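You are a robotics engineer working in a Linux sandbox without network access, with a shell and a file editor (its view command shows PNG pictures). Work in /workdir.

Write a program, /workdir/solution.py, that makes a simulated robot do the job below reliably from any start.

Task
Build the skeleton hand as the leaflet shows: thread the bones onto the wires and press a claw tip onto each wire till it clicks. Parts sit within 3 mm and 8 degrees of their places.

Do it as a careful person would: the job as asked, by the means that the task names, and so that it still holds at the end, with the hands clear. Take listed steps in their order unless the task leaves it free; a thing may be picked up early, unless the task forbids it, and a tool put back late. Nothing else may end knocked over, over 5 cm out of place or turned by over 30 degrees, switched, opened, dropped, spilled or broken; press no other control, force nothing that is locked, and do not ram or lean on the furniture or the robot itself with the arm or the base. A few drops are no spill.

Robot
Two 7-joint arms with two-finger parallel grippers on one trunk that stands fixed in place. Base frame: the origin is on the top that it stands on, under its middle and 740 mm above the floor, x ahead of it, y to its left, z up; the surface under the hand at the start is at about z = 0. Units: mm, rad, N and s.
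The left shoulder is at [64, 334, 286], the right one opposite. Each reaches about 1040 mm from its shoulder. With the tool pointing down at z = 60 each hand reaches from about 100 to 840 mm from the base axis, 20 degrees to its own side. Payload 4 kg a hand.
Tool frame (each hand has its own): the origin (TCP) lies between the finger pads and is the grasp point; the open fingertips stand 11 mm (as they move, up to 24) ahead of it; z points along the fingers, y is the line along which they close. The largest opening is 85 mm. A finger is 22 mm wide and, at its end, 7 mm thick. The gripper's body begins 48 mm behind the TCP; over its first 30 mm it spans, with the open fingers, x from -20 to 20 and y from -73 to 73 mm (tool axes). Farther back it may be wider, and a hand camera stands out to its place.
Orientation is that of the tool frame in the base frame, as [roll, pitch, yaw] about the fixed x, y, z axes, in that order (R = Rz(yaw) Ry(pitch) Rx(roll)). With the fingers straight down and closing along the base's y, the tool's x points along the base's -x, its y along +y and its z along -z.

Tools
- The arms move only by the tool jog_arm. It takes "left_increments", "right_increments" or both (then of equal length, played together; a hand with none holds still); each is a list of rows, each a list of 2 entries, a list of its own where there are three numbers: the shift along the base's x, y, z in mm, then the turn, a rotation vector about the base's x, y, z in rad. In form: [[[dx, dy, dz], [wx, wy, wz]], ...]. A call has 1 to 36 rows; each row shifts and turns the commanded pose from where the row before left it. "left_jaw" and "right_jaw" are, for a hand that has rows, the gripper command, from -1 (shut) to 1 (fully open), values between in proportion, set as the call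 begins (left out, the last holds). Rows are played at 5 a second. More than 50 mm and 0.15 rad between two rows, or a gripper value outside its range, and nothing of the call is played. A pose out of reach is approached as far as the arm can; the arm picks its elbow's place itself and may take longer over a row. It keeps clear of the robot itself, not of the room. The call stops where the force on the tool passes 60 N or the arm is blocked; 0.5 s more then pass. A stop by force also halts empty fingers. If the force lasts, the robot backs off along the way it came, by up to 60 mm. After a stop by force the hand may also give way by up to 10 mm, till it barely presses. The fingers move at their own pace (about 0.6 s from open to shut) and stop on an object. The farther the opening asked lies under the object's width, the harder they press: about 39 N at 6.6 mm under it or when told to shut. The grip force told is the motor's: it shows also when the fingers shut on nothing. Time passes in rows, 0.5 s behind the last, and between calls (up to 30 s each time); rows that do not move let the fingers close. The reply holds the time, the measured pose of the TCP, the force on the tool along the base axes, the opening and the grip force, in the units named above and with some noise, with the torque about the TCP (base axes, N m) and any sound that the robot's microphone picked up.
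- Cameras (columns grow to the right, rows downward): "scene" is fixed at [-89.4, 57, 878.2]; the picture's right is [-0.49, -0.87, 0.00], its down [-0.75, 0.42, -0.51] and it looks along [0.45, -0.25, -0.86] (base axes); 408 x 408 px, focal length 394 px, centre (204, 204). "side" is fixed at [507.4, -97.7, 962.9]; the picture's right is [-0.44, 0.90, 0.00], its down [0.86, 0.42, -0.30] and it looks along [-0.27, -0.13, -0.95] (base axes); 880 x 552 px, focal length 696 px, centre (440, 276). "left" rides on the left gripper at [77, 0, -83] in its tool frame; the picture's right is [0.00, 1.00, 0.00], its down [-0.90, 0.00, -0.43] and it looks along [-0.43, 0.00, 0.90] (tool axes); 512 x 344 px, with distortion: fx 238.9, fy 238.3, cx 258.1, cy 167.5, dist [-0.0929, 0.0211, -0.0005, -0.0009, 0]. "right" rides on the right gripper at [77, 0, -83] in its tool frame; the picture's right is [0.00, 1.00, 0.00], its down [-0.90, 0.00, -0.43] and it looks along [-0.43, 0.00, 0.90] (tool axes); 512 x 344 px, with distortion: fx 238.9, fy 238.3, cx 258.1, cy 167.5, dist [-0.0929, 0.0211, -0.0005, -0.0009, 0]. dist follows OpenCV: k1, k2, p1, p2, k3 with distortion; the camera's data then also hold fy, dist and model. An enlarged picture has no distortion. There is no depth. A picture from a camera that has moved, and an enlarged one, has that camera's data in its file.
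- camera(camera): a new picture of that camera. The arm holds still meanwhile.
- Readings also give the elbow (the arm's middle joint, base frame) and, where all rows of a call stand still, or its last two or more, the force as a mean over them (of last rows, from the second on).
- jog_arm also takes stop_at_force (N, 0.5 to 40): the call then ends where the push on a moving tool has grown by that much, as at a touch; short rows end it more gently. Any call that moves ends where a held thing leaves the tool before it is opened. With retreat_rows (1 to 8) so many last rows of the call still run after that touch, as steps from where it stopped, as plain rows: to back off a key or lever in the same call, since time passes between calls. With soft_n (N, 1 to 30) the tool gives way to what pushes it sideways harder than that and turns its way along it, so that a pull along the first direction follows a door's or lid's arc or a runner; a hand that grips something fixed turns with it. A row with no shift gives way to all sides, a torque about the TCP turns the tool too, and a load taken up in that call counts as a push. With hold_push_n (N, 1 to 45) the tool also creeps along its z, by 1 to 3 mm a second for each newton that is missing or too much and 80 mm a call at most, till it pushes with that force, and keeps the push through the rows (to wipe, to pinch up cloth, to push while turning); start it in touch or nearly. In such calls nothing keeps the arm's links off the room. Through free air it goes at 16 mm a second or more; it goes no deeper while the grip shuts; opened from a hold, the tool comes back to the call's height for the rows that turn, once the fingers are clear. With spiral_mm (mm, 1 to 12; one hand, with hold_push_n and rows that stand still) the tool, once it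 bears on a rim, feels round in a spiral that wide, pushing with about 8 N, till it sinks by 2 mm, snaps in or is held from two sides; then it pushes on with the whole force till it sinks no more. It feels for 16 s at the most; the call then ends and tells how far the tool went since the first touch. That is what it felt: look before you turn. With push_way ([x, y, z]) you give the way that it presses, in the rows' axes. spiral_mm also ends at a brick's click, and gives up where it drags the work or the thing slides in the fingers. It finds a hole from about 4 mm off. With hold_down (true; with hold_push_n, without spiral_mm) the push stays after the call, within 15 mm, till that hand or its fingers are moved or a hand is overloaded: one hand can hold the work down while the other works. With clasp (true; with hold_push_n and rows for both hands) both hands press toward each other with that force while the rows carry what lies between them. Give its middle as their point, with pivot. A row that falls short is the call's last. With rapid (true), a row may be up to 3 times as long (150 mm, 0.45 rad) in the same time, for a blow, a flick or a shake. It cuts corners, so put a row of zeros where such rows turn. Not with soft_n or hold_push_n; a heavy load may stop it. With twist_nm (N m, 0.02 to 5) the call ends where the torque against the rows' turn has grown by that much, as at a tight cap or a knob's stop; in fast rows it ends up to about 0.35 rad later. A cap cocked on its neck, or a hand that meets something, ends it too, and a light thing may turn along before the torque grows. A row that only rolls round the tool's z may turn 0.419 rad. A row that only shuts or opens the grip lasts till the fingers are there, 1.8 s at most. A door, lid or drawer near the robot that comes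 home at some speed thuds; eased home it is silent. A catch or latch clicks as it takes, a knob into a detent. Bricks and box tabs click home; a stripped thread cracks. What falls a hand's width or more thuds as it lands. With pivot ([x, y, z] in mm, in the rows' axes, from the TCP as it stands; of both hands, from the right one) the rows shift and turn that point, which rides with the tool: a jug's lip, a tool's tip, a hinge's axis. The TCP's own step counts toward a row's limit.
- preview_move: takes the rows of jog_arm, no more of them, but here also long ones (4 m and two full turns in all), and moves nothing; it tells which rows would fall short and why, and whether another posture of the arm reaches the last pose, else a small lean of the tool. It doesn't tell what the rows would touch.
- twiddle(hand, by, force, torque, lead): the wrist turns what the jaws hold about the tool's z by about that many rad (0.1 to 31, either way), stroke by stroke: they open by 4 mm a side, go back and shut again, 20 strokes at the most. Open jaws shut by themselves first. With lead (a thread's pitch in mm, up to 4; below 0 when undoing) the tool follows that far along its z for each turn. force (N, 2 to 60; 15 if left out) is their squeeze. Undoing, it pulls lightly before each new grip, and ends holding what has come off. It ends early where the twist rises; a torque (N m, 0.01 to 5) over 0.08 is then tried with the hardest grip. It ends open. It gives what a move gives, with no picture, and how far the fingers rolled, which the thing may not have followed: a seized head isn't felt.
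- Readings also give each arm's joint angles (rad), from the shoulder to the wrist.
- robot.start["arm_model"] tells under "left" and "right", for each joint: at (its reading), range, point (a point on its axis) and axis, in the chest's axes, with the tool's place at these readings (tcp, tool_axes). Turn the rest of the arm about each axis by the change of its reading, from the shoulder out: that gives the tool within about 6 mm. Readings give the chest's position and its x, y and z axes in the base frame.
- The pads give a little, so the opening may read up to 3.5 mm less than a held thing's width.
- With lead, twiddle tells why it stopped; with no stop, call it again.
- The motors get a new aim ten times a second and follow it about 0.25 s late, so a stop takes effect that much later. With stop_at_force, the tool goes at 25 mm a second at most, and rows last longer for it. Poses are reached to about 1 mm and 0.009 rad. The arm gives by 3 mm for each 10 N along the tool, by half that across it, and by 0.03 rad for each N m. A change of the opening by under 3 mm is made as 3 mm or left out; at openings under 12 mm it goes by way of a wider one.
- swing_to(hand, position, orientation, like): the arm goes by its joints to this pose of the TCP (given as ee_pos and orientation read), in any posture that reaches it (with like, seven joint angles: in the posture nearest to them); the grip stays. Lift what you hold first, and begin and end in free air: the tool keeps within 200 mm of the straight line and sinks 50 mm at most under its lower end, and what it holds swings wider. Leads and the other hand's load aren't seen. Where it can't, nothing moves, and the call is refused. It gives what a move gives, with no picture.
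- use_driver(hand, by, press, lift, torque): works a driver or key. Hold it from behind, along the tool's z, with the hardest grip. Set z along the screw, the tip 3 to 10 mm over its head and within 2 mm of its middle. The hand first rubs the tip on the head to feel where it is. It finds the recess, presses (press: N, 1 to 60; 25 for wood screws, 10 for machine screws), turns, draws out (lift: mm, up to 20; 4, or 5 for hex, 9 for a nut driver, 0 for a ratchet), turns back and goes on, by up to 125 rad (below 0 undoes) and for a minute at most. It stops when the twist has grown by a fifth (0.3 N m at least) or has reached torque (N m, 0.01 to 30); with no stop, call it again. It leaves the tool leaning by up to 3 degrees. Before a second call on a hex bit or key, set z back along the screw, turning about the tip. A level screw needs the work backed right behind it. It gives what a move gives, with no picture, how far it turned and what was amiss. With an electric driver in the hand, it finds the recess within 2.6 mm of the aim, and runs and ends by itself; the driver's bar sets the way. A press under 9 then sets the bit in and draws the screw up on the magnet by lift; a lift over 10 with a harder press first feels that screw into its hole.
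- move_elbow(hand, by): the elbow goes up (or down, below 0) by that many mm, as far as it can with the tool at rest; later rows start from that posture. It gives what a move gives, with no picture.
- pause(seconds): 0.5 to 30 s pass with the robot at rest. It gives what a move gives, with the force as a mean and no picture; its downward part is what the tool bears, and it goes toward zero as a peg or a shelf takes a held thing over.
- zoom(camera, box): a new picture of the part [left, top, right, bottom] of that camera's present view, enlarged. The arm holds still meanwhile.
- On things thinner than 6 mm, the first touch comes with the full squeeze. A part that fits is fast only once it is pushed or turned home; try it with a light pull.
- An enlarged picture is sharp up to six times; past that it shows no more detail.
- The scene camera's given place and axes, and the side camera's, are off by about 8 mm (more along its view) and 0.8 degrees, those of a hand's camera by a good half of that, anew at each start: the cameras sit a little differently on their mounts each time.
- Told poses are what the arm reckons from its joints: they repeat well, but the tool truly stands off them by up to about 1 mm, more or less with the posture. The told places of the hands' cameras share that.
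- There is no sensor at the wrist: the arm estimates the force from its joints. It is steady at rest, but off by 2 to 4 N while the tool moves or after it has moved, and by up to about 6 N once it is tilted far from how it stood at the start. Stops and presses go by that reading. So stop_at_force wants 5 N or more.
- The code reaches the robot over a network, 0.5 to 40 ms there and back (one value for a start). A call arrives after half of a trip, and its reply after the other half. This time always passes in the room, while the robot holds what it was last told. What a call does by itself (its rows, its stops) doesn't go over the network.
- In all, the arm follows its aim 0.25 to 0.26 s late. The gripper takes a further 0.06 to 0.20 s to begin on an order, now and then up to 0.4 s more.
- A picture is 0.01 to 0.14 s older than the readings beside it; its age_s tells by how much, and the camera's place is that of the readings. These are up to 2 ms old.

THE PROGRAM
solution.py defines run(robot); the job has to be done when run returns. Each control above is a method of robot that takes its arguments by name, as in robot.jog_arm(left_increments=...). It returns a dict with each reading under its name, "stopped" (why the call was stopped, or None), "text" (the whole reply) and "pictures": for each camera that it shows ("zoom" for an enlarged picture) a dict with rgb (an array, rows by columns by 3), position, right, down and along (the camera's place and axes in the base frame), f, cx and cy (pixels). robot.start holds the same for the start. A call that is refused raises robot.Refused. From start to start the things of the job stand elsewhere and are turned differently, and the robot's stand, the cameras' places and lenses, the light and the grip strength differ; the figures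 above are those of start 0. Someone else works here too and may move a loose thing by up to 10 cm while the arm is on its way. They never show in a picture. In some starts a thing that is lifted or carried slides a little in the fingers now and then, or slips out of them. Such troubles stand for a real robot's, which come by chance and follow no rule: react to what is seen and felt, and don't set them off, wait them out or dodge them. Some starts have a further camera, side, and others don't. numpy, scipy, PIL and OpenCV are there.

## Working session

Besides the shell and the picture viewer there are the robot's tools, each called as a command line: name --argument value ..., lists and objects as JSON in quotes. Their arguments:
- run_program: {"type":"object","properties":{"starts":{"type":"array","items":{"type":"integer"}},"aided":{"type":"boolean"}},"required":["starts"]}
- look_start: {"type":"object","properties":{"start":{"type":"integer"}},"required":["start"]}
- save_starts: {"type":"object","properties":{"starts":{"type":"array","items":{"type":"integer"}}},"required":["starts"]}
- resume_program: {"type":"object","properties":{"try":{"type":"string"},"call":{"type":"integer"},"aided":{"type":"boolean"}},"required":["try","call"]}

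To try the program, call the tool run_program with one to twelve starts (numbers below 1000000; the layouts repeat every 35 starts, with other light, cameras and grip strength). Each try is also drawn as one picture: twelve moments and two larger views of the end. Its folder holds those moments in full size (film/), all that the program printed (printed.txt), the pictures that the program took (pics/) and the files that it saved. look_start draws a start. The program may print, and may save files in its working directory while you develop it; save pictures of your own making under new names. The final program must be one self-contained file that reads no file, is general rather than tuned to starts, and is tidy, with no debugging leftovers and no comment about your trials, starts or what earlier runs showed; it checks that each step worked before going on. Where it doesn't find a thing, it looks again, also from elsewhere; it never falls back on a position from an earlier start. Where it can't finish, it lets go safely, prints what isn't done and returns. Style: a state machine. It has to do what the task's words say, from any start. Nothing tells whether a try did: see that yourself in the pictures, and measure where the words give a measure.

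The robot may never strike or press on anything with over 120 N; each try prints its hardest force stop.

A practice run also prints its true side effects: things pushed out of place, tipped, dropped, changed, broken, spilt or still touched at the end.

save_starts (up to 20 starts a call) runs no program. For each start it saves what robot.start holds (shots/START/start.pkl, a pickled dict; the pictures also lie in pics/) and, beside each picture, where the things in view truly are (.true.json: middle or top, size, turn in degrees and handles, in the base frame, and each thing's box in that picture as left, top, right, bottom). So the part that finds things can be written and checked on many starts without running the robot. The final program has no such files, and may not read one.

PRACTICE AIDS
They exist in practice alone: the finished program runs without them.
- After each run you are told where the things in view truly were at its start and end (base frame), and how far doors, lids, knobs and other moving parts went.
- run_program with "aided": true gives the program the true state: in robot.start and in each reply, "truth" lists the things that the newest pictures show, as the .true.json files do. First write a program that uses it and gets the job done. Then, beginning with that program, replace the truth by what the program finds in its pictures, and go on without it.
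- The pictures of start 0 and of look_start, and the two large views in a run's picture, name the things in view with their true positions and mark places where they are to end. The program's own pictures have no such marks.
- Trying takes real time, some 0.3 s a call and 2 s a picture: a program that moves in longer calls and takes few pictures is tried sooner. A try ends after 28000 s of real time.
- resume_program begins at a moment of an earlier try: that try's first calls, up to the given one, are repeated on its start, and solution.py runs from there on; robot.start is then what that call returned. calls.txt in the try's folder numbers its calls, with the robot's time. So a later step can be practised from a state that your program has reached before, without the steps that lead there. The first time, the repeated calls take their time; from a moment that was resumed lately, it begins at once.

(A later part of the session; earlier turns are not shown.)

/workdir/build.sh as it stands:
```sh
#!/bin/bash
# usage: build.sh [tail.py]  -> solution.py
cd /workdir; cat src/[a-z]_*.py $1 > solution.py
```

```bash
cd /workdir; cat src/g_plans.py; cat dev/plan_all.py dev/why.py dev/t_log.py dev/data.py dev/mock.py
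```

```text
# ------------------------------------------------------------------ choosing grips and places

PAD_FRONT = float(fingertip(20))
LEAST_TILT, MOST_TILT, STAND_LEAN = np.radians([-45, 55, 7])
FLOOR_GAP = 1.6
HOVER = 48.0
SIDE_LOOK = 30.0
CLEAR_OPENING = 33.0

Grip = collections.namedtuple("Grip", "hand tcp tool opening purpose")


def upright_grips(part):
    """Grips straight down over a standing part, as rows of (TCP, yaw, tilt, merit)."""
    foot = part.place - part.kind.foot * part.axis
    options = lattice(circle(24), [4.0, 6.0] if part.kind is CLAW else [2.6, 10.5, 16.5])
    tcp = part.place * (1, 1, 0) + (foot[2] + PAD_FRONT + options[:, 1:]) * UP
    return np.c_[tcp, options[:, 0], 0 * options[:, 0], -options[:, 1] / 3]


def cross_grips(part, to_stand):
    """Grips across a part at any tilt, as rows of (TCP, yaw, tilt, merit): such as can stand it up, or any."""
    rows = []
    ends = [part.axis] if part.kind is CLAW or part.stands else [part.axis, -part.axis]
    tilts = np.radians([55, 50, 45, 40, 35, 20, 0, -20, -35, -40, -45])
    for axis, flip, tilt in itertools.product(ends, circle(16 if part.stands else 2), tilts):
        yaw = np.arctan2(axis[1], axis[0]) + flip
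        tool = tool_axes(yaw, tilt)
        contact = part.place + (-3.5 if part.kind is CLAW else part.kind.head - 3.5) * axis
        pads = lattice(np.arange(-8, 8.1, 1.6), [0], [1.5, 2.5, 3.5, 4.5, 6, 8])
        tcp = contact - (pads * (1, 1, -1) + PAD_FRONT * UP) @ tool.T
        merit = np.minimum(np.minimum(PAD_HALF_WIDTH - abs(pads[:, 0]), pads[:, 2]), 5.5)
        low = tcp[:, 2] + PAD_FRONT * tool[2, 2] - PAD_HALF_WIDTH * abs(tool[2, 0])
        good = low > min(part.bottom(), max(part.place[2] - 9.1, 0)) + FLOOR_GAP - 0.5
        if to_stand:
            upright = np.arctan2(axis @ tool[:, 0], -axis @ tool[:, 2])
            lean = abs(upright - np.clip(upright, LEAST_TILT, MOST_TILT))
            drop = (part.place - tcp) @ axis - part.kind.foot + PAD_HALF_WIDTH * abs(np.sin(upright)) + PAD_FRONT * np.cos(upright)
            good &= (lean < STAND_LEAN + 0.06) & (drop < 7.5)
            merit = merit - 8 * lean - 0.7 * np.maximum(drop - 4, 0) - abs(upright)
        merit = merit - 2 * abs(tilt)
        rows.append(np.c_[tcp, np.tile([yaw, tilt], (len(tcp), 1)), merit][good][np.argsort(-merit[good])[:4 if part.stands else 24]])
    return np.vstack(rows)


class Bench:
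    """What is known of the bench, and what the arms can do on it."""

    def __init__(self, arms):
        self.arms = arms
        self.walls, self.leaflets = (590.0, -415.0), None
        self.boards = self.clutter = self.palm = None
        self.parts, self.mountings = [], {}

    def room(self, hand, heights, other_joints=None):
        other = self.arms[HANDS[hand == HANDS[0]]]
        for arm in self.arms.values():
            raise_disc(heights, arm.shoulder, 48, 345)
        q = PARKED * other.signs if other_joints is None else other_joints
        return Room(self.arms[hand], heights, self.walls, other.capsules(q))

    def heights(self, without=None, clutter=True):
        heights = np.max([self.leaflets, self.boards, self.clutter * clutter], axis=0)
        for body in self.parts + [self.palm]:
            if body is not without:
                heights_of(body, heights)
        return heights

    def blind_heights(self):
        """Heights that are safe before the bench has been looked over."""
        return np.where(MAP_X > 370, 275, 205).astype(np.float32)

    def near(self, place, but=None):
        return [body for body in self.parts + [self.palm] if body is not but and np.linalg.norm(body.place - place) < 180]

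    def mounting(self, hand, wire):
        """The tool's axes for working over a wire, or None if this hand can't."""
        tip = self.palm.tip(wire)
        key = hand, wire, tuple(np.round(np.r_[self.palm.place[:2] / 6, self.palm.yaw * 20]))
        if key not in self.mountings:
            room = self.room(hand, np.max([self.leaflets, self.boards, self.clutter], axis=0))
            options = lattice(self.palm.yaw + np.array([0, np.pi]), [0, -0.25, 0.25])
            tools = tool_axes(options.sum(1))
            low, high = KNUCKLE_TOPS[wire] + 28 - tip[2], self.clear_height() + 45 - tip[2]
            ease = np.min([room.ease(tip + low * UP, tools, CLEAR_OPENING, high - low, 4)]
                          + [room.ease(tip + high * UP + side * tools[:, :, 1], tools, 20) for side in (-SIDE_LOOK, SIDE_LOOK)], 0)
            merit = np.where(ease > 0.04, np.minimum(ease, 0.4) - 0.6 * abs(options[:, 1]), -9)
            self.mountings[key] = tools[merit.argmax()] if merit.max() > -9 else None
        return self.mountings[key]

    def clear_height(self):
        """The height of the palm with all that is on it."""
        return max(max(self.palm.seat(wire)[2], self.palm.tip(wire)[2]) for wire in range(len(FINGERS)))

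    def spots(self, heights):
        """Free places on the bench top, the roomiest and handiest first."""
        free = (heights == 0) & (MAP_X < self.walls[0] - 40) & (MAP_Y > self.walls[1] + 60)
        clearance = CELL * cv2.distanceTransform(free.astype(np.uint8), cv2.DIST_L2, 5)
        spots = lattice(np.arange(130, 600, 22.0), np.arange(-560, 460, 22.0), [0.0])
        clearance = clearance[cells(spots)]
        merit = np.minimum(clearance, 65) - np.linalg.norm(spots - self.palm.place, axis=1) / 14
        merit -= 0.15 * np.maximum(260 - spots[:, 0], 0)
        order = np.argsort(-merit)
        return spots[order[clearance[order] > 34]]

    def setting_down(self, hand, held, stand, wire, without=None):
        """The tool's pose for standing a held part up, or laying it down, where the next step can take it; or None."""
        upright = np.arctan2(held.axes[0, 2], -held.axes[2, 2])
        tilt = upright if stand else upright - np.sign(upright) * (np.pi / 2 + CLAW_DROOP * (held.kind is CLAW))
        if not LEAST_TILT - 2.5 * STAND_LEAN < tilt < MOST_TILT + 2.5 * STAND_LEAN:
            return None
        tools = tool_axes(circle(16), np.clip(tilt, LEAST_TILT, MOST_TILT))
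        lowest = (np.vstack([held.skin(), finger_skin(20)]) @ tools[0, 2]).min()
        offsets = (FLOOR_GAP - lowest) * UP - tools @ held.place * (1, 1, 0)
        heights = self.heights(without)
        rooms = {name: self.room(name, heights) for name in HANDS}
        takers = [name for name in HANDS if not stand or self.mounting(name, wire) is not None]
        spots = self.spots(heights)
        for batch in (spots[i:i + 30] for i in range(0, min(len(spots), 450), 30)):
            tcp, tool = (batch[:, None] + offsets).reshape(-1, 3), np.tile(tools, (len(batch), 1, 1))
            ease = rooms[hand].ease(tcp + 0.8 * UP, tool, CLEAR_OPENING + 3, HOVER, 6).reshape(len(batch), -1)
            if ease.max() < 0.1:
                continue
            place = np.repeat(batch, len(tools), axis=0)
            if stand:
                after = place + 28 * UP, tool_axes(np.tile(circle(16), len(batch)))
            else:
                head = tool @ held.axes[:, 2]
                tool_after = tool_axes(np.arctan2(head[:, 1], head[:, 0]), MOST_TILT)
                after = place + 12 * UP - PAD_FRONT * tool_after[:, :, 2], tool_after
            then = np.max([rooms[name].ease(*after, 40, HOVER, 8) - 0.1 * (name != hand) for name in takers] + [0 * tcp[:, 0]], 0)
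            then = then.reshape(ease.shape)
            ease = np.minimum(ease, np.sort(then)[:, -4, None] if stand else then)
            if ease.max() >= 0.1:
                best = np.argmax(np.where(ease < 0.1, -9, np.minimum(ease, 0.45)) - 0.006 * np.arange(len(batch))[:, None])
                return tcp[best], tool[best]
        return None

    def grip(self, hand, part, purpose, wire, posture=None, clutter=True):
        """The best grip by which a hand can take a part to 'mount', 'stand' or 'lay' it; or None."""
        mounting = self.mounting(hand, wire)
        if purpose == "mount" and (mounting is None or not part.stands) or purpose == "lay" and part.stands:
            return None
        rows = upright_grips(part) if purpose == "mount" else cross_grips(part, purpose == "stand")
        if not len(rows):
            return None
        room, tools = self.room(hand, self.heights(part, clutter)), tool_axes(rows[:, 3], rows[:, 4])
        rows[:, 2] += np.clip(FLOOR_GAP - 1 - self.floor_gap(rows[:, :3], tools, part), 0, 1.5)
        width = 2 * part.kind.radius
        ease = room.ease(rows[:, :3], tools, width, HOVER)
        rows, tools, ease = rows[ease > 0.03], tools[ease > 0.03], ease[ease > 0.03]
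        if not len(rows):
            return None
        openings, roominess = np.zeros((2, len(rows)))
        for level, (extra, spare) in enumerate(((7, 0), (11, 0), (15, 0), (15, 4)), 1):
            fits = (roominess == level - 1) & (room.ease(rows[:, :3], tools, width + extra, 0, spare) > 0)
            openings[fits], roominess[fits] = width + extra, level
        q = room.arm.inverse(rows[:, :3], tools)[0]
        if posture is None and mounting is not None:
            posture = room.arm.inverse((self.palm.tip(wire) + 40 * UP)[None], mounting[None])[0][0]
        merit = rows[:, 5] + 1.2 * roominess + 8 * np.minimum(ease, 0.35) + 1.5 * np.sin(part.failures * (rows[:, 3] + 1))
        merit -= 0 if posture is None else 0.4 * abs(q - posture).max(1)
        tried = set()
        for best in np.argsort(-merit):
            if roominess[best] and round(rows[best, 4], 2) not in tried and len(tried) < 4:
                held = part.seen_from(rows[best, :3], tools[best])
                if purpose == "mount" or self.setting_down(hand, held, purpose == "stand", wire, part):
                    return Grip(hand, rows[best, :3], tools[best], openings[best], purpose)
                tried.add(round(rows[best, 4], 2))
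        return None

    def floor_gap(self, tcp, tools, part):
        """How far the fingertips stay over the top that a part lies on."""
        floor = min(self.boards[cells(part.place)], BOARD_TOP)
        return tcp[:, 2] + PAD_FRONT * tools[:, 2, 2] - PAD_HALF_WIDTH * abs(tools[:, 2, 0]) - floor - 1

    def viewpoints(self, hand, target, aside, above, opening, posture, but=None):
        """Two upright poses from which the hand's camera sees a point from different sides."""
        room = self.room(hand, self.heights())
        options = lattice(circle(16), [-1, 1, -0.5, 0.5, 0], [0, 1, 2], [45, 0])
        tools = tool_axes(options[:, 0])
        rays = np.c_[options[:, 3], options[:, 1] * aside, -above - 60 * options[:, 2]]
        cameras = target + np.einsum("nij,nj->ni", tools, rays)
        tcp = cameras - tools @ CAMERA_PLACE
        ease = room.ease(tcp, tools, opening, 0, 14)
        sight = target + np.linspace(0.12, 1, 60)[:, None] * (cameras - target)[:, None]
        blocked = self.room(hand, self.heights(but)).above(sight, 8) < 0
        merit = 3 * np.minimum(ease, 0.3) + abs(options[:, 1]) - 0.5 * options[:, 2] + 0.004 * options[:, 3] - 3 * blocked
        q, rays = room.arm.inverse(tcp, tools)[0], unit(cameras - target)
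        merit = np.where(ease > 0.03, merit, -99) - 0.5 * abs(q - posture).max(1)
        first = merit.argmax()
        apart = np.linalg.norm(rays - rays[first], axis=1)
        second = np.argmax(merit + 8 * np.minimum(apart, 0.33) - 0.4 * abs(q - q[first]).max(1))
        if min(merit[first], merit[second]) < -50:
            raise Trouble("there is no place to look from")
        return [(tcp[i], tools[i]) for i in (second, first)]
from dev.data import *
m=load(); from dev.why import why; np.set_printoptions(suppress=True,precision=2)
def bench_of(s):
    f=f'/tmp/bench{s}.pkl'; st=pickle.load(open(f'shots/{s}/start.pkl','rb'))
    if not os.path.exists(f):
        st,eyes,groups,fing,pts=survey(m,s); G=groups['right']+groups['left']; V=[v for g in G for v in g]
        walls=m.find_walls(G); lf=m.find_leaflets(pts); votes=m.Votes(V,walls,lf); palm=m.find_palm(votes,V,[()]*5); parts=m.find_parts(votes,V,palm,{k:9 for k in m.KINDS}); b,c=m.find_clutter(G,parts+[palm],lf)
        pickle.dump(dict(walls=walls,leaflets=lf,boards=b,clutter=c,palm=(palm.place,palm.yaw),parts=[(m.KINDS.index(p.kind),p.place,p.axis) for p in parts]),open(f,'wb'))
    return load_bench(m,f,st)
for s in map(int,sys.argv[1:]):
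    b=bench_of(s); t=time.time()
    print(s,'mount',{h:''.join('-x'[b.mounting(h,w) is not None] for w in range(5)) for h in m.HANDS}); out=[]
    for p in b.parts:
        r=''
        for purpose in('mount','stand','lay'):
            for h in m.HANDS:
                g=b.grip(h,p,purpose,2)
                if g: r+=f' {h[0]}{purpose[0]}{g.opening:.0f}/{np.degrees(np.arcsin(g.tool[2,0])):.0f}'
            if r: break
        if not r: why(m,b,p)
        out.append(p.kind.name[0]+('^' if p.stands else '_')+(r or f' NONE{p.place.round()}'))
    print('   ',' | '.join(out),'%.0fs'%(time.time()-t))
def why(m,b,p):
    import numpy as np
    print('  WHY',p.kind.name,p.place,p.axis,'bottom %.1f'%p.bottom())
    rows=m.cross_grips(p,p.stands)
    for t in np.unique(rows[:,4]):
        r=rows[rows[:,4]==t]; tools=m.tool_axes(r[:,3],r[:,4]); o=''
        for h in m.HANDS:
            room=b.room(h,b.heights(p)); q,sl=room.arm.inverse(r[:,:3],tools); ok=sl>0.03
            if not ok.any(): o+=f' {h[0]} kin |'; continue
            g=room.gaps(q[ok],2*p.kind.radius+7); tcp=r[ok,:3]
            f=room.above(tcp[:,None]+m.finger_skin(2*p.kind.radius+7)@np.swapaxes(tools[ok],1,2),2)-1
            o+=f' {h[0]} hand {g[0].max():.1f} fing {f.max():.1f} oth {g[1].max():.0f} all {np.minimum(*g).max():.1f} |'
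        if abs(t)<.7 or abs(t)>.9: print('     ',round(np.degrees(t)),len(r),o)


# ---- dev logging
import pickle as _pk, time as _tm, traceback as _tb
_F = open('log.txt', 'w'); _P = lambda *a: print(*a, file=_F, flush=True); _B = []; _N = [0]
np.set_printoptions(suppress=True, precision=2, linewidth=200)
def _wrap(name):
    f = getattr(Builder, name)
    def g(self):
        t = _tm.process_time(); _P(f'[{_N[0]}] t={self.driver.state["time"]:.0f} {name.upper()} {self.hand}', (self.steps_left[0][0].name, int(self.wire)) if self.steps_left else '')
        try: r = f(self)
        except Trouble as e: _P('   TROUBLE', e, self.pose[0], self.driver.joints(self.hand)); raise
        except Exception: _P(_tb.format_exc()); raise
        if name in ('choose', 'inspect') and r is not None and r.__name__ in ('inspect', 'pick'):
            G = self.grip; _P('   grip', G.hand, G.purpose, 'part', self.part.place, self.part.axis, 'tcp', G.tcp, 'z', G.tool[:, 2], 'y', G.tool[:, 1], G.opening, 'cpu %.1f' % (_tm.process_time() - t))
        if name == 'survey' and self.bench.palm:
            b = self.bench; _P('   palm', b.palm.place, round(b.palm.yaw, 3), b.walls, [(p.kind.name[0], *p.place.round().astype(int).tolist(), round(float(p.axis[2]), 2), round(p.score, 2)) for p in b.parts], 'cpu %.1f' % (_tm.process_time() - t))
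            _pk.dump(dict(walls=b.walls, leaflets=b.leaflets.astype(np.float16), boards=b.boards.astype(np.uint8), clutter=b.clutter.astype(np.uint8), palm=(b.palm.place, b.palm.yaw), parts=[(KINDS.index(p.kind), p.place, p.axis) for p in b.parts], eyes={h: (e.mount, e.bench) for h, e in self.eyes.items()}), open(f'bench{self.surveys}.pkl', 'wb'))
        return r
    g.__name__ = name; setattr(Builder, name, g)
for _n in 'rise survey choose inspect pick carry set_down aim back_off thread check press recover finish'.split(): _wrap(_n)
_note = Driver.note
def _n2(self, reply):
    _N[0] += 1; h = _B[0].hand; ex = [l for l in reply['text'].split('\n') if l.startswith('heard')]
    if reply['stopped'] or ex or reply[h + '_ee_pos'][2] < 215 and abs(reply[h + '_wrist_force'][2]) > 5 or _B[0].at_wire: _P('     move', reply[h + '_ee_pos'], 'F', reply[h + '_wrist_force'], 'w', reply[h + '_gripper_width'], (reply['stopped'] or '')[:90], ex)
    return _note(self, reply)
Driver.note = _n2
_zoom = Builder.zoom
def _z2(self, box): _N[0] += 1; v = _zoom(self, box); v.n = _N[0]; return v
Builder.zoom = _z2
_fit = Body.fit
def _f2(self, views, play, *a, **k):
    p, A = self.place.copy(), self.axes.copy(); r = _fit(self, views, play, *a, **k)
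    if 0 < len(views) <= 2 and hasattr(views[0], 'n') and not _tb.extract_stack()[-3].name.startswith('find') and not _tb.extract_stack()[-2].name.startswith('find'):
        _P('     fit', _tb.extract_stack()[-2].name, [v.n for v in views], 'd', self.place - p, 'r', turn_between(A, self.axes) * 57.3, 'like', [None if x is None else round(x, 2) for x in (self.likeness(v) for v in views)])
        for v in views:
            im = cv2.resize(v.rgb[:, :, ::-1], None, fx=1.5, fy=1.5, interpolation=cv2.INTER_CUBIC); im = cv2.convertScaleAbs(im, alpha=min(3, 220 / np.percentile(im, 99)))
            for u in self.outline(v, np.zeros(v.size[::-1], np.uint8))[1]: cv2.circle(im, tuple((((u + .5) * 1.5 - .5) * 8).astype(int)), 7, (0, 0, 255), -1, cv2.LINE_AA, 3)
            cv2.imwrite(f'f{v.n:04d}_{_tb.extract_stack()[-2].name}.jpg', im)
    return r
Body.fit = _f2
_fills = fills
def fills(*a): r = _fills(*a); _P('     fills %.2f' % r); return r
def run(robot):
    _B.append(Builder(robot)); _B[0].run(); _P('END', _B[0].driver.state['time'], 'troubles', _B[0].troubles, 'surveys', _B[0].surveys, 'left', len(_B[0].steps_left))
import pickle,numpy as np,json,glob,os,sys,cv2,time
sys.path.insert(0,'/workdir/dev'); sys.path.insert(0,'/workdir')
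from mock import load
from mont import mont
from scipy.spatial.transform import Rotation
STARTS=[0,1,2,7,8,9,10,12,21,25,27,29]
def survey(m,s,run='016'):
    d=pickle.load(open(f'/workdir/runs/{run}_start{s}/log.pkl','rb'))
    eyes={h:m.Eye(d['start']['pictures'][h]) for h in m.HANDS}; groups={h:[] for h in m.HANDS}; fing={h:[] for h in m.HANDS}
    for e in d['log']:
        h=e['hand']; st=e['state']; p=np.array(st[h+'_ee_pos']); R=Rotation.from_euler('xyz',st[h+'_orientation']).as_matrix()
        (fing if e.get('finger') else groups)[h].append([m.View(eyes[h],q,p,R,st[h+'_gripper_width']) for q in e['pics']])
    f=f'/tmp/cal_{run}_{s}.pkl'
    if not os.path.exists(f):
        pts=[m.calibrate(eyes[h],groups[h]) for h in m.HANDS]
        pickle.dump((pts,{h:(eyes[h].mount,eyes[h].bench) for h in m.HANDS}),open(f,'wb'))
    pts,c=pickle.load(open(f,'rb'))
    for h in m.HANDS:
        eyes[h].mount,eyes[h].bench=c[h]
        for g in groups[h]+fing[h]:
            for v in g: v.align()
    return d['start'],eyes,groups,fing,np.vstack(pts)
def truth(s):
    th={}
    for f in glob.glob(f'/workdir/shots/{s%35}/pics/*.true.json'):
        for t in json.load(open(f))['things']: th[(t['name'],tuple(t['centre']))]=t
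    return list(th.values())
def draw(m,v,bodies,c=None,size=None,k=3,out=300):
    im=cv2.resize(v.rgb[:,:,::-1],None,fx=k,fy=k,interpolation=cv2.INTER_CUBIC); im=cv2.convertScaleAbs(im,alpha=min(3,200/np.percentile(im,99)))
    for b in bodies:
        for u in b.outline(v,np.zeros(v.size[::-1],np.uint8))[1]: cv2.circle(im,tuple((((u+.5)*k-.5)*8).astype(int)),8,(0,0,255),-1,cv2.LINE_AA,3)
    if c is None: return im
    u=(v.project(c)+.5)*k; r=size*v.scale(c)*k/2; f=out/(2*r)
    return cv2.warpAffine(im,np.array([[f,0,-(u[0]-r)*f],[0,f,-(u[1]-r)*f]]),(out,out),flags=cv2.INTER_AREA)
def probe(m,run,start,mount=None):
    L=pickle.load(open(f'/workdir/runs/{run}_start{start}/log.pkl','rb')); st=pickle.load(open(f'/workdir/shots/{start}/start.pkl','rb'))
    eye=m.Eye(st['pictures']['right']); eye.mount=np.array([5.1,-1.3,0,4.2,4,-1.3]) if mount is None else mount; eye.bench=np.float32([4.76,0,.063]); V=[]
    for e in L:
        if 'dist' in e['pic']: continue
        s=e['state']; h=e['cam']; v=m.View(eye,e['pic'],np.array(s[h+'_ee_pos']),Rotation.from_euler('xyz',s[h+'_orientation']).as_matrix(),s[h+'_gripper_width']); v.tag=e['tag']; V.append(v)
    return V
NAMES={'long finger bone':'long bone','short finger bone':'short bone','claw tip':'claw tip'}
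def compare(m,parts,T):
    out=[]; used=set()
    for t in T:
        if t['name'] not in NAMES: continue
        c=np.array(t['centre']); mid=lambda p:(p.skin().max(0)+p.skin().min(0))/2 if 0 else p.place+p.axes[:,2]*(p.kind.head-p.kind.foot)/2
        p=min(parts,key=lambda p:np.linalg.norm(mid(p)-c)); e=mid(p)-c; tilt=np.degrees(np.arccos(p.axis[2])); tt=t['tilt'] if p.kind is m.CLAW else min(t['tilt'],180-t['tilt'])
        bad=np.linalg.norm(e)>3.5 or p.kind.name!=NAMES[t['name']] or abs(tilt-tt)>8
        out.append((np.linalg.norm(e),abs(tilt-tt),getattr(p,'score',0)))
        if bad: print('    BAD',t['name'],c,t['tilt'],'->',p.kind.name,e.round(1),round(tilt),round(getattr(p,'score',0),2))
    return np.array(out)
def mapim(m,H,walls):
    im=cv2.applyColorMap((255*np.sqrt(H.clip(0,270)/270)).astype(np.uint8),cv2.COLORMAP_TURBO); im[(m.MAP_X>walls[0])|(m.MAP_Y<walls[1])]//=2
    return im[240:620,50:760][::-1,::-1]
def load_bench(m,f,st):
    d=pickle.load(open(f,'rb')); b=m.Bench({h:m.Arm(h,st) for h in m.HANDS}); b.walls=d['walls']
    b.leaflets,b.boards,b.clutter=(d[k].astype(np.float32) for k in('leaflets','boards','clutter')); b.palm=m.Palm(*d['palm'],[()]*5); b.parts=[m.Part(m.KINDS[k],p,a) for k,p,a in d['parts']]; return b
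import pickle, numpy as np
from scipy.spatial.transform import Rotation
def load(tail=None):
    import glob; g={}
    src=''.join(open(f).read() for f in sorted(glob.glob('/workdir/src/[a-z]_*.py')))+(open(tail).read() if tail else '')
    open('/tmp/sol_dev.py','w').write(src)
    import importlib.util; sp=importlib.util.spec_from_file_location('sol_dev','/tmp/sol_dev.py'); m=importlib.util.module_from_spec(sp); import sys; sys.modules['sol_dev']=m; sp.loader.exec_module(m); return m
class Mock:
    class Refused(Exception): pass
    def __init__(s,m,start):
        s.m=m; s.start=pickle.load(open(f'/workdir/shots/{start}/start.pkl','rb')); s.st=dict(s.start); s.arms={h:m.Arm(h,s.start) for h in m.HANDS}; s.st['stopped']=None
    def put(s,h,q):
        p,R,P,_=(x[0] for x in s.arms[h].forward(q)); s.st=dict(s.st); s.st.update({h+'_joint angles':q,h+'_ee_pos':p,h+'_orientation':Rotation.from_matrix(R).as_euler('xyz'),h+'_elbow':P[3]})
    def jog_arm(s,**k):
        for h in s.arms:
            if h+'_increments' in k:
                q=np.array(s.st[h+'_joint angles']); p,R=(x[0] for x in s.arms[h].forward(q)[:2])
                for d,w in k[h+'_increments']:
                    assert np.linalg.norm(d)<=50 and np.linalg.norm(w)<=.15
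                    p=p+d; R=s.m.turn(w)@R; n=s.arms[h].follow(q,p,R); s.st['time']+=.2
                    if n is None: print('short'); break
                    q=n
                s.put(h,q); s.st['time']+=.5
                if h+'_jaw' in k: s.st[h+'_gripper_width']=(k[h+'_jaw']+1)*42.5
        return s.st
    def swing_to(s,hand,like,**k): s.put(hand,np.array(like)); s.st['time']+=4; return s.st
    def zoom(s,**k): return dict(pictures=dict(zoom=None))
```

```bash
cd /workdir; cat src/h_job.py
```

```text
# ------------------------------------------------------------------ the job

SURVEY_POSES = ((350, -260, 350, 1.9, 0.2), (300, -80, 370, 1.9, 0.5), (330, -80, 350, 3.1, -0.05),
                (410, -200, 360, 3.1, 0.35), (360, -240, 350, -2.0, 0.1), (330, -40, 360, -1.2, 0.3),
                (340, -150, 380, -0.3, 0.0), (380, -230, 370, -0.9, 0.45))
STEPS = [(kind, wire) for kind in KINDS for wire in np.argsort(KNUCKLE_TOPS) if kind in LEAFLET_STACKS[wire]]
GRIPPER_THROAT = 48.0
TOUCH = 7.0
MOST_TROUBLES, MOST_SURVEYS = 40, 14


class Builder:
    """The state machine. Each state is a method that gives the next state, or None at the end."""

    def __init__(self, robot):
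        self.robot, self.driver = robot, Driver(robot)
        self.eyes = {hand: Eye(robot.start["pictures"][hand]) for hand in HANDS}
        self.bench = Bench(self.driver.arms)
        self.stacks = [()] * len(FINGERS)
        self.hand = HANDS[0]
        self.part = self.grip = self.held = None
        self.sightings = []
        self.at_wire = False
        self.troubles = self.surveys = self.fruitless = self.misses = 0
        self.loose_claws = set()

    def run(self):
        state = self.rise
        while state:
            try:
                state = state()
            except (Trouble, self.robot.Refused) as trouble:
                print(f"{state.__name__}: {trouble}")
                self.troubles += 1
                state = None if state == self.finish else self.recover
        self.report()

    # -------------------------------------------------------------- helpers

    @property
    def steps_left(self):
        return [(kind, wire) for kind, wire in STEPS if kind not in self.stacks[wire]]

    @property
    def wire(self):
        return self.steps_left[0][1]

    @property
    def pose(self):
        return self.driver.pose(self.hand)

    def room(self, heights=None):
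        heights = self.bench.heights() if heights is None else heights
        return self.bench.room(self.hand, heights, self.driver.joints(HANDS[self.hand == HANDS[0]]))

    def travel(self, tcp, tool, opening=None, heights=None):
        self.driver.travel(self.room(heights), tcp, tool, opening, self.held and self.held.skin()[::7])

    def park(self, heights=None):
        parked = PARKED * self.driver.arms[self.hand].signs
        if not self.driver.is_at(self.hand, *(x[0] for x in self.driver.arms[self.hand].forward(parked)[:2]), 25):
            self.driver.go(self.room(heights), parked, load=self.held and self.held.skin()[::7])

    def take_turn(self, hand, heights=None):
        """Makes one hand the working one, with the other parked."""
        self.hand = HANDS[hand == HANDS[0]]
        self.park(heights)
        self.hand = hand

    def zoom(self, box):
        picture = self.robot.zoom(camera=self.hand, box=box)["pictures"]["zoom"]
        return View(self.eyes[self.hand], picture, *self.pose, self.driver.opening(self.hand))

    def look(self, point, width):
        return self.zoom(self.eyes[self.hand].box(*self.pose, point, width))

    def look_round(self, target, aside, above, width, opening, posture, but):
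        views = []
        for tcp, tool in self.bench.viewpoints(self.hand, target, aside, above, opening, posture, but):
            self.travel(tcp, tool, opening)
            views.append(self.look(target, width))
        return views

    def holds(self, kind):
        return abs(self.driver.opening(self.hand) - 2 * kind.radius + 0.7) < 2.3

    def refit_held(self, view, play):
        """Finds the held part anew in a view."""
        part = self.held.carried(view.tcp, view.tool).fit([view], np.array(play), (3, 2, 1.2, 0.8, 0.8), frame=view.tool)
        self.held = part.seen_from(view.tcp, view.tool)

    def release(self):
        self.held = None
        self.driver.jaws(self.hand, CLEAR_OPENING)

    # -------------------------------------------------------------- looking the bench over

    def rise(self):
        for hand in HANDS:
            x, y, z = self.driver.pose(hand)[0]
            self.driver.line(hand, np.array([min(x, 420), y, max(z, 360)]))
        return self.survey

    def survey_views(self):
        """Pictures from several poses of the working hand; other poses after each fruitless survey."""
        side, groups = 1 if self.hand == "right" else -1, []
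        shift = 90 * heading(2.4 * self.fruitless - 4) * bool(self.fruitless)
        width, height = self.eyes[self.hand].size.tolist()
        for x, y, z, yaw, tilt in SURVEY_POSES:
            tcp = np.array([x, side * y + 30 * (1 - side), z]) + shift * (0.5, side, 0)
            tool = tool_axes(side * yaw + 0.5 * self.fruitless, tilt)
            if self.room(self.bench.blind_heights()).ease(tcp, tool, 20)[0] > 0:
                self.travel(tcp, tool, None if self.held else 20, self.bench.blind_heights())
                groups.append([self.zoom([left, top, left + width // 2, top + height // 2])
                               for top in (0, height // 2) for left in (0, width // 2)])
        return groups

    def survey(self):
        bench, groups, clouds = self.bench, [], []
        self.surveys += 1
        if self.surveys > MOST_SURVEYS or self.fruitless > 4:
            return self.finish
        holder, held = self.hand, self.held
        for hand in sorted(HANDS, key=lambda hand: hand != holder):
            self.held = held if hand != holder else None
            self.take_turn(hand, bench.blind_heights())
            self.held = held if hand == holder else None
            views = self.survey_views()
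            groups += views
            if bench.leaflets is None:
                clouds.append(calibrate(self.eyes[hand], views))
        if held:
            self.take_turn(holder, bench.blind_heights())
            self.held = held
        if clouds:
            bench.walls, bench.leaflets = find_walls(groups), find_leaflets(np.vstack(clouds))
        views = [view for group in groups for view in group]
        votes = Votes(views, bench.walls, bench.leaflets)
        palm = find_palm(votes, views, self.stacks)
        if palm is None:
            self.fruitless += 1
            return self.survey
        wanted = collections.Counter(kind for kind, _ in self.steps_left)
        bench.palm, bench.parts = palm, find_parts(votes, views, palm, {kind: wanted[kind] + 1 for kind in KINDS})
        bench.boards, bench.clutter = find_clutter(groups, bench.parts + [palm], bench.leaflets)
        return self.check if self.at_wire and not held else self.choose

    # -------------------------------------------------------------- taking a part

    def choose(self):
        """Picks the part, the hand and the grip for the next step."""
        if self.held:
            return self.carry
        if self.loose_claws:
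            return self.press
        if not self.steps_left:
            return self.finish
        parts = [part for part in self.bench.parts if part.kind is self.steps_left[0][0] and part.failures < 6]
        parts.sort(key=lambda part: (part.failures, not part.stands, np.linalg.norm(part.place - self.bench.palm.place)))
        hands = sorted(HANDS, key=lambda hand: hand != self.hand)
        for clutter, purpose, hand, part in itertools.product((True, False), ("mount", "stand", "lay"), hands, parts):
            grip = self.bench.grip(hand, part, purpose, self.wire, clutter=clutter)
            if grip:
                self.part, self.grip = part, grip
                self.take_turn(hand)
                return self.inspect
        self.fruitless += 1
        return self.survey

    def inspect(self):
        """Looks at the chosen part from near by, and settles the grip."""
        part, bench = self.part, self.bench
        posture = self.driver.arms[self.hand].inverse(self.grip.tcp[None], self.grip.tool[None])[0][0]
        self.sightings = self.look_round(part.place, 48, 215, 85, self.grip.opening, posture, part)
        others = bench.near(part.place, part)
        part.fit(self.sightings, np.array([6, 6, 3, 0.2, 0.2, 0.2]), (7, 5, 3, 2, 1.2, 0.8, 0.8), others)
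        if min(agreement(part, [view], others) or 1 for view in self.sightings) < 0.7 or not agreement(part, self.sightings, others):
            return self.survey
        for clutter in (True, False):
            self.grip = bench.grip(self.hand, part, self.grip.purpose, self.wire, posture, clutter) or self.grip._replace(tcp=None)
            if self.grip.tcp is not None:
                return self.pick
        part.failures += 0.5
        return self.choose

    def pick(self):
        part, (hand, tcp, tool, opening, _), driver = self.part, self.grip, self.driver
        self.travel(tcp + HOVER * UP, tool, opening, self.bench.heights(clutter=False))
        others, before = self.bench.near(part.place, part), part.place
        view = self.look(part.place, 75)
        if (part.likeness(view, others) or 1) < 0.45:
            return self.inspect if self.blame() else self.choose
        part.fit([view], np.array([1.5, 1.5, 0.2, 0.02, 0.02, 0.02]), (2.5, 1.5, 1, 0.8), others)
        tcp = tcp + part.place - before
        driver.settle(hand, tcp + HOVER * UP, tool)
        if driver.line(hand, tcp, tool, step=5, stop_at_force=TOUCH) and self.pose[0][2] > tcp[2] + 3:
            driver.lift(hand, HOVER)
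            return self.inspect if self.blame() else self.choose
        driver.jaws(hand, 0)
        if not self.holds(part.kind):
            driver.jaws(hand, opening)
            driver.lift(hand, HOVER)
            return self.inspect if self.blame() else self.choose
        self.held = part.seen_from(*self.pose)
        self.held.place[1] = 0
        self.bench.parts.remove(part)
        self.misses = 0
        driver.lift(hand, HOVER, step=25)
        return self.carry

    def blame(self):
        """Counts a failure against the chosen part; tells whether it is worth another look at once."""
        self.part.failures += 1
        return self.part.failures < 6

    def carry(self):
        """Decides where the held part goes."""
        upright = self.held.axes[2, 2] < -0.975 and self.held.kind is self.steps_left[0][0]
        if upright and self.misses < 4 and self.bench.mounting(self.hand, self.wire) is not None:
            return self.aim
        return self.set_down

    def set_down(self):
        """Stands the held part on a free place, or lays it there handily."""
        driver, pose = self.driver, None
        for again in (False, True):
            ways = (False, True) if self.grip.purpose == "lay" else (True, False)
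            pose = next(filter(None, (self.bench.setting_down(self.hand, self.held, way, self.wire) for way in ways)), None)
            if pose is None:
                raise Trouble("there is no free place for the part")
            if not driver.is_at(self.hand, pose[0] + HOVER * UP, pose[1], 3):
                self.travel(pose[0] + HOVER * UP, pose[1])
            if not again:
                self.refit_held(self.look(self.held.carried(*self.pose).place, 60), (1.5, 0.7, 1.5, 0.03, 0.08, 0.03))
        driver.line(self.hand, pose[0] + 8 * UP, pose[1], step=5, stop_at_force=TOUCH)
        driver.line(self.hand, *pose, step=2, stop_at_force=TOUCH)
        part = self.held.carried(*self.pose)
        if part.axis[2] > 0.9:
            part = Part(part.kind, part.place * (1, 1, 0) + part.kind.foot * UP, UP)
        part.failures = self.part.failures + 0.25
        self.bench.parts.append(part)
        self.release()
        driver.lift(self.hand, HOVER, step=25)
        return self.choose

    # -------------------------------------------------------------- putting a part on its wire

    def refit_palm(self, views, others=()):
        """Finds the palm anew in some views; tells whether it is there."""
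        palm = Palm(self.bench.palm.place, self.bench.palm.yaw, self.stacks)
        palm.fit(views, np.array([6, 6, 1.5, 0.003, 0.003, 0.06]), (7, 4, 2, 1.2, 0.8, 0.8), others)
        if min(palm.likeness(view, others) or 0 for view in views) < 0.55:
            return False
        self.bench.palm = palm
        return True

    def look_ahead(self):
        """A view of the held part and of what lies ahead of it."""
        tcp, tool = self.pose
        return self.look(tcp + tool @ (0, 0, 32), 100)

    def over_wire(self, height):
        """The pose that holds the part upright on the wire's line, its foot so high over the wire's tip."""
        tool = self.bench.mounting(self.hand, self.wire)
        lean = np.cross(tool @ self.held.axes[:, 2], UP)
        tool = turn(lean * ramp(np.linalg.norm(lean), 0.02, 0.05)) @ tool
        foot = self.held.place - self.held.kind.foot * self.held.axes[:, 2]
        return self.bench.palm.tip(self.wire) + height * UP - tool @ foot, tool

    def aim(self):
        """Finds the wire and the held part in the same pictures, and lines them up."""
        driver, bench, views = self.driver, self.bench, []
        tcp, tool = self.over_wire(bench.clear_height() + 14 - bench.palm.tip(self.wire)[2])
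        sides = sorted((-SIDE_LOOK, SIDE_LOOK), key=lambda side: np.linalg.norm(tcp + side * tool[:, 1] - self.pose[0]))
        self.travel(tcp + sides[0] * tool[:, 1], tool)
        for side in sides:
            if side != sides[0]:
                driver.line(self.hand, tcp + side * tool[:, 1], tool)
            views.append(self.look_ahead())
            self.refit_held(views[-1], (2, 0.7, 1.5, 0.015, 0.04, 0.015))
        for view in views:
            self.held.carried(view.tcp, view.tool).paint(view, view.free, (IVORY, DARK), 0)
        if not self.refit_palm(views):
            return self.survey
        if bench.mounting(self.hand, self.wire) is None or self.held.axes[2, 2] > -0.975:
            return self.carry
        driver.line(self.hand, *self.over_wire(bench.clear_height() + 14 - bench.palm.tip(self.wire)[2]))
        driver.line(self.hand, *self.over_wire(7), step=5, stop_at_force=TOUCH)
        view, before = self.look_ahead(), self.held.place
        self.refit_held(view, (1, 0.3, 1, 0.005, 0.02, 0.005))
        if np.linalg.norm(self.held.place - before) > 1.2 or not self.palm_stays(view):
            return self.back_off
        self.held.place = (self.held.place + before) / 2
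        driver.settle(self.hand, *self.over_wire(5))
        return self.thread

    def palm_stays(self, view):
        palm = Palm(self.bench.palm.place, self.bench.palm.yaw, self.stacks)
        before = palm.tip(self.wire)
        self.held.carried(view.tcp, view.tool).paint(view, view.free, (IVORY, DARK), 0)
        palm.fit([view], np.array([4, 4, 0.01, 0, 0, 0.04]), (4, 2, 1.2))
        return np.linalg.norm(palm.tip(self.wire) - before) < 2.5 and (palm.likeness(view) or 1) > 0.45

    def back_off(self):
        """Draws the held part up from the wire, for another try."""
        self.misses += 1
        self.driver.lift(self.hand, self.bench.clear_height() + 14 - self.held.carried(*self.pose).bottom(), step=15)
        self.at_wire = False
        return self.carry

    def thread(self):
        """Lowers the held part over the wire, and lets go of it once it is on."""
        driver, palm, kind = self.driver, self.bench.palm, self.held.kind
        tip, free = palm.tip(self.wire)[2], palm.tip(self.wire)[2] - palm.seat(self.wire)[2]
        self.at_wire, driver.heard = True, ""
        if kind is CLAW:
            driver.line(self.hand, *self.over_wire(-free - 11), step=1.6, stop_at_force=27)
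        else:
            reach = min(free - 1.5, GRIPPER_THROAT - 5 + self.held.place[2] + kind.foot)
            if not driver.line(self.hand, *self.over_wire(-7), step=2, stop_at_force=TOUCH):
                driver.line(self.hand, *self.over_wire(-reach), step=5, stop_at_force=TOUCH + 3)
        if driver.push(self.hand) > 5:
            driver.lift(self.hand, 0.3 * driver.push(self.hand))
        clicked = "snap" in driver.heard or "click" in driver.heard
        depth = tip - self.held.carried(*self.pose).bottom()
        if not clicked and (depth < (1.5 if kind is CLAW else 10) or not self.palm_stays(self.look_ahead())):
            return self.back_off
        if kind is CLAW and not clicked:
            self.loose_claws.add(self.wire)
        self.release()
        driver.lift(self.hand, max(tip + 30, palm.seat(self.wire)[2] + kind.length + 15) + PAD_FRONT - self.pose[0][2], step=25)
        return self.check

    def check(self):
        """Looks from the side whether the part is on its wire."""
        (kind, wire), bench = self.steps_left[0], self.bench
        bare = bench.palm
        bench.palm = bare.bearing(wire, kind)
        try:
            views = self.look_round(bare.seat(wire), 135, 165, 120, CLEAR_OPENING, self.driver.joints(self.hand), bench.palm)
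        finally:
            bench.palm = bare
        stacks, self.stacks = self.stacks, bare.bearing(wire, kind).stacks
        found = self.refit_palm(views)
        part = Part(kind, bench.palm.seat(wire) - kind.head * UP, UP)
        bare = Palm(bench.palm.place, bench.palm.yaw, stacks)
        if found and max(fills(part, bare, view) for view in views) > 0.55:
            self.at_wire, self.fruitless = False, 0
            return self.choose
        self.stacks, bench.palm, self.at_wire = stacks, bare, not found
        self.loose_claws.discard(wire)
        return self.survey

    def press(self):
        """Presses a claw that has not clicked yet home with the shut fingertips."""
        wire, driver, bench = min(self.loose_claws), self.driver, self.bench
        tool = bench.mounting(self.hand, wire)
        point = bench.palm.seat(wire) + PAD_FRONT * UP + 3.5 * tool[:, 1]
        high = point * (1, 1, 0) + (bench.clear_height() + PAD_FRONT + 22) * UP
        self.travel(high, tool, 0)
        driver.settle(self.hand, high, tool)
        driver.heard = ""
        driver.line(self.hand, point + 13 * UP, tool, step=5, stop_at_force=TOUCH)
        driver.line(self.hand, point - 14 * UP, tool, step=1.6, stop_at_force=40)
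        driver.line(self.hand, high, tool, step=15)
        self.loose_claws.discard(wire)
        return self.choose

    # -------------------------------------------------------------- trouble, and the end

    def recover(self):
        """Gets the hand clear, and finds out how things stand."""
        if self.troubles > MOST_TROUBLES:
            return self.finish
        if self.held and not self.holds(self.held.kind):
            self.held = None
        if self.pose[0][2] < 250:
            if not self.held:
                self.driver.jaws(self.hand, CLEAR_OPENING)
            self.driver.lift(self.hand, min(250 - self.pose[0][2], 130), step=25)
        if self.held:
            self.at_wire, self.misses = False, self.misses + 1
        return self.check if self.at_wire else self.survey

    def finish(self):
        self.take_turn(self.hand, self.bench.blind_heights())
        self.park(self.bench.blind_heights())

    def report(self):
        for kind, wire in self.steps_left:
            print(f"Not done: the {kind.name} of the {FINGERS[wire]}.")
        for wire in self.loose_claws:
            print(f"Not done: the claw tip of the {FINGERS[wire]} has not clicked.")
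        if not self.steps_left and not self.loose_claws:
            print("The hand is built.")


def run(robot):
    Builder(robot).run()
```

```bash
cd /workdir; ./build.sh dev/t_log.py; ./py -c "import ast;ast.parse(open('solution.py').read())"; ls runs | tail -20
```

```text
005_start8
006_start0
007_start0
008_start0
009_start0
010_start0
011_start0
012_start0
016_start0
016_start1
016_start10
016_start12
016_start2
016_start21
016_start25
016_start27
016_start29
016_start7
016_start8
016_start9
```

View /workdir/start0/pics/000_side.png

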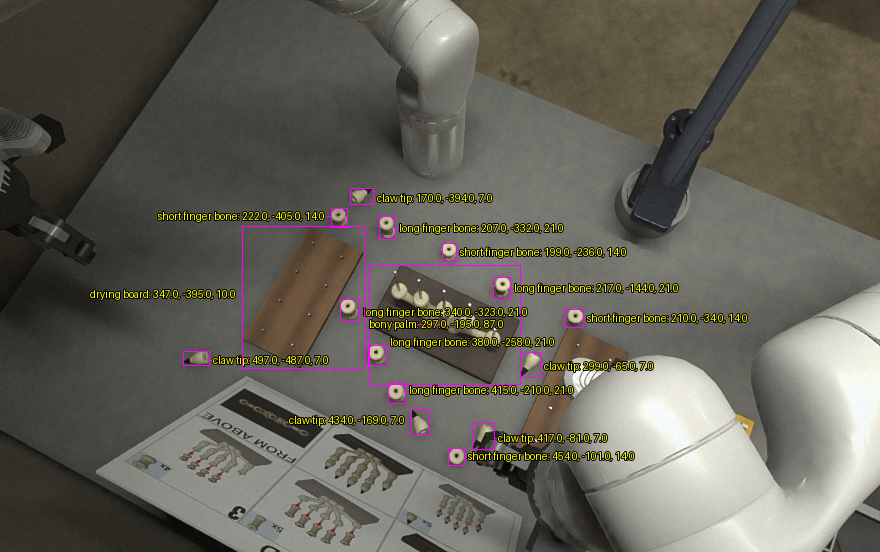

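run_program --starts '[0,8]'

```text
start 0: the program crashed; ended at 118 s after 112 calls; force stops 0; side effects: none; picture: runs/017_start0/film.png
truly, at the start (base frame, mm): bony palm middle [297.0, -195.0, 87.0], turned -90.0 degrees; long finger bone middle [217.0, -144.0, 21.0], turned -39.0 degrees; long finger bone middle [207.0, -332.0, 21.0], turned 56.0 degrees; long finger bone middle [415.0, -210.0, 21.0], turned 117.0 degrees; long finger bone middle [340.0, -323.0, 21.0], turned 40.0 degrees; long finger bone middle [380.0, -258.0, 21.0], turned 156.0 degrees; short finger bone middle [210.0, -34.0, 14.0], turned -168.0 degrees; short finger bone middle [199.0, -236.0, 14.0], turned -9.0 degrees; short finger bone middle [454.0, -101.0, 14.0], turned -85.0 degrees; short finger bone middle [222.0, -405.0, 14.0], turned 158.0 degrees; claw tip middle [417.0, -81.0, 7.0], turned 30.0 degrees; claw tip middle [434.0, -169.0, 7.0], turned -82.0 degrees; claw tip middle [299.0, -65.0, 7.0], turned -112.0 degrees; claw tip middle [497.0, -487.0, 7.0], turned -11.0 degrees; claw tip middle [170.0, -394.0, 7.0], turned -159.0 degrees; drying board middle [347.0, -395.0, 10.0], turned -90.0 degrees
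truly, at the end (base frame, mm): bony palm middle [297.0, -195.0, 87.0], turned -90.0 degrees; long finger bone middle [296.0, -124.0, 79.0], turned 35.0 degrees; long finger bone middle [207.0, -332.0, 21.0], turned 56.0 degrees; long finger bone middle [415.0, -210.0, 21.0], turned 117.0 degrees; long finger bone middle [340.0, -323.0, 21.0], turned 40.0 degrees; long finger bone middle [380.0, -258.0, 21.0], turned 156.0 degrees; short finger bone middle [210.0, -34.0, 14.0], turned -168.0 degrees; short finger bone middle [199.0, -236.0, 14.0], turned -9.0 degrees; short finger bone middle [454.0, -101.0, 14.0], turned -85.0 degrees; short finger bone middle [222.0, -405.0, 14.0], turned 158.0 degrees; claw tip middle [417.0, -81.0, 7.0], turned 30.0 degrees; claw tip middle [434.0, -169.0, 7.0], turned -82.0 degrees; claw tip middle [299.0, -65.0, 7.0], turned -112.0 degrees; claw tip middle [497.0, -487.0, 7.0], turned -11.0 degrees; claw tip middle [170.0, -394.0, 7.0], turned -159.0 degrees; drying board middle [317.0, 10.0, 10.0], turned -90.0 degrees
Traceback (most recent call last):
  File "solution.py", line 1705, in run
    _B.append(Builder(robot)); _B[0].run(); _P('END', _B[0].driver.state['time'], 'troubles', _B[0].troubles, 'surveys', _B[0].surveys, 'left', len(_B[0].steps_left))
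                               ~~~~~~~~~^^
  File "solution.py", line 1292, in run
    state = state()
  File "solution.py", line 1671, in g
    try: r = f(self)
             ~^^^^^^
  File "solution.py", line 1599, in check
    bench.palm = bare.bearing(wire, kind)
                 ~~~~~~~~~~~~^^^^^^^^^^^^
  File "solution.py", line 860, in bearing
    return Palm(self.place, self.yaw, [stack + (kind,) * (i == wire) for i, stack in enumerate(self.stacks)])
                                               ~~~~~~~~^~~~~~~~~~~~~
TypeError: can't multiply sequence by non-int of type 'numpy.bool'

start 8: the program crashed; ended at 115 s after 111 calls; force stops 0; side effects: none; picture: runs/017_start8/film.png
truly, at the start (base frame, mm): bony palm middle [227.0, -178.0, 87.0], turned 35.0 degrees; long finger bone middle [446.0, -15.0, 21.0], turned -154.0 degrees; long finger bone middle [459.0, -399.0, 10.0], turned 59.0 degrees; long finger bone middle [153.0, 14.0, 10.0], turned -66.0 degrees; long finger bone middle [260.0, -368.0, 33.0], turned -99.0 degrees; long finger bone middle [385.0, -347.0, 21.0], turned 170.0 degrees; short finger bone middle [461.0, 140.0, 14.0], turned 116.0 degrees; short finger bone middle [414.0, -438.0, 14.0], turned -140.0 degrees; short finger bone middle [150.0, 108.0, 10.0], turned 98.0 degrees; short finger bone middle [474.0, -226.0, 14.0], turned -123.0 degrees; claw tip middle [470.0, -184.0, 7.0], turned -3.0 degrees; claw tip middle [419.0, -71.0, 7.0], turned -122.0 degrees; claw tip middle [467.0, -58.0, 7.0], turned 118.0 degrees; claw tip middle [394.0, -248.0, 7.0], turned -145.0 degrees; claw tip middle [317.0, -36.0, 7.0], turned 156.0 degrees; pin cap middle [419.0, 162.0, 7.0], turned -90.0 degrees
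truly, at the end (base frame, mm): bony palm middle [227.0, -178.0, 87.0], turned 35.0 degrees; long finger bone middle [169.0, -219.0, 79.0], turned -176.0 degrees; long finger bone middle [459.0, -399.0, 10.0], turned 59.0 degrees; long finger bone middle [153.0, 14.0, 10.0], turned -66.0 degrees; long finger bone middle [260.0, -368.0, 33.0], turned -99.0 degrees; long finger bone middle [385.0, -347.0, 21.0], turned 170.0 degrees; short finger bone middle [461.0, 140.0, 14.0], turned 116.0 degrees; short finger bone middle [414.0, -438.0, 14.0], turned -140.0 degrees; short finger bone middle [150.0, 108.0, 10.0], turned 98.0 degrees; short finger bone middle [474.0, -226.0, 14.0], turned -123.0 degrees; claw tip middle [470.0, -184.0, 7.0], turned -3.0 degrees; claw tip middle [419.0, -71.0, 7.0], turned -122.0 degrees; claw tip middle [467.0, -58.0, 7.0], turned 118.0 degrees; claw tip middle [394.0, -248.0, 7.0], turned -145.0 degrees; claw tip middle [317.0, -36.0, 7.0], turned 156.0 degrees; drying board middle [321.0, -380.0, 10.0], turned -119.0 degrees
Traceback (most recent call last):
  File "solution.py", line 1705, in run
    _B.append(Builder(robot)); _B[0].run(); _P('END', _B[0].driver.state['time'], 'troubles', _B[0].troubles, 'surveys', _B[0].surveys, 'left', len(_B[0].steps_left))
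                               ~~~~~~~~~^^
  File "solution.py", line 1292, in run
    state = state()
  File "solution.py", line 1671, in g
    try: r = f(self)
             ~^^^^^^
  File "solution.py", line 1599, in check
    bench.palm = bare.bearing(wire, kind)
                 ~~~~~~~~~~~~^^^^^^^^^^^^
  File "solution.py", line 860, in bearing
    return Palm(self.place, self.yaw, [stack + (kind,) * (i == wire) for i, stack in enumerate(self.stacks)])
                                               ~~~~~~~~^~~~~~~~~~~~~
TypeError: can't multiply sequence by non-int of type 'numpy.bool'
```

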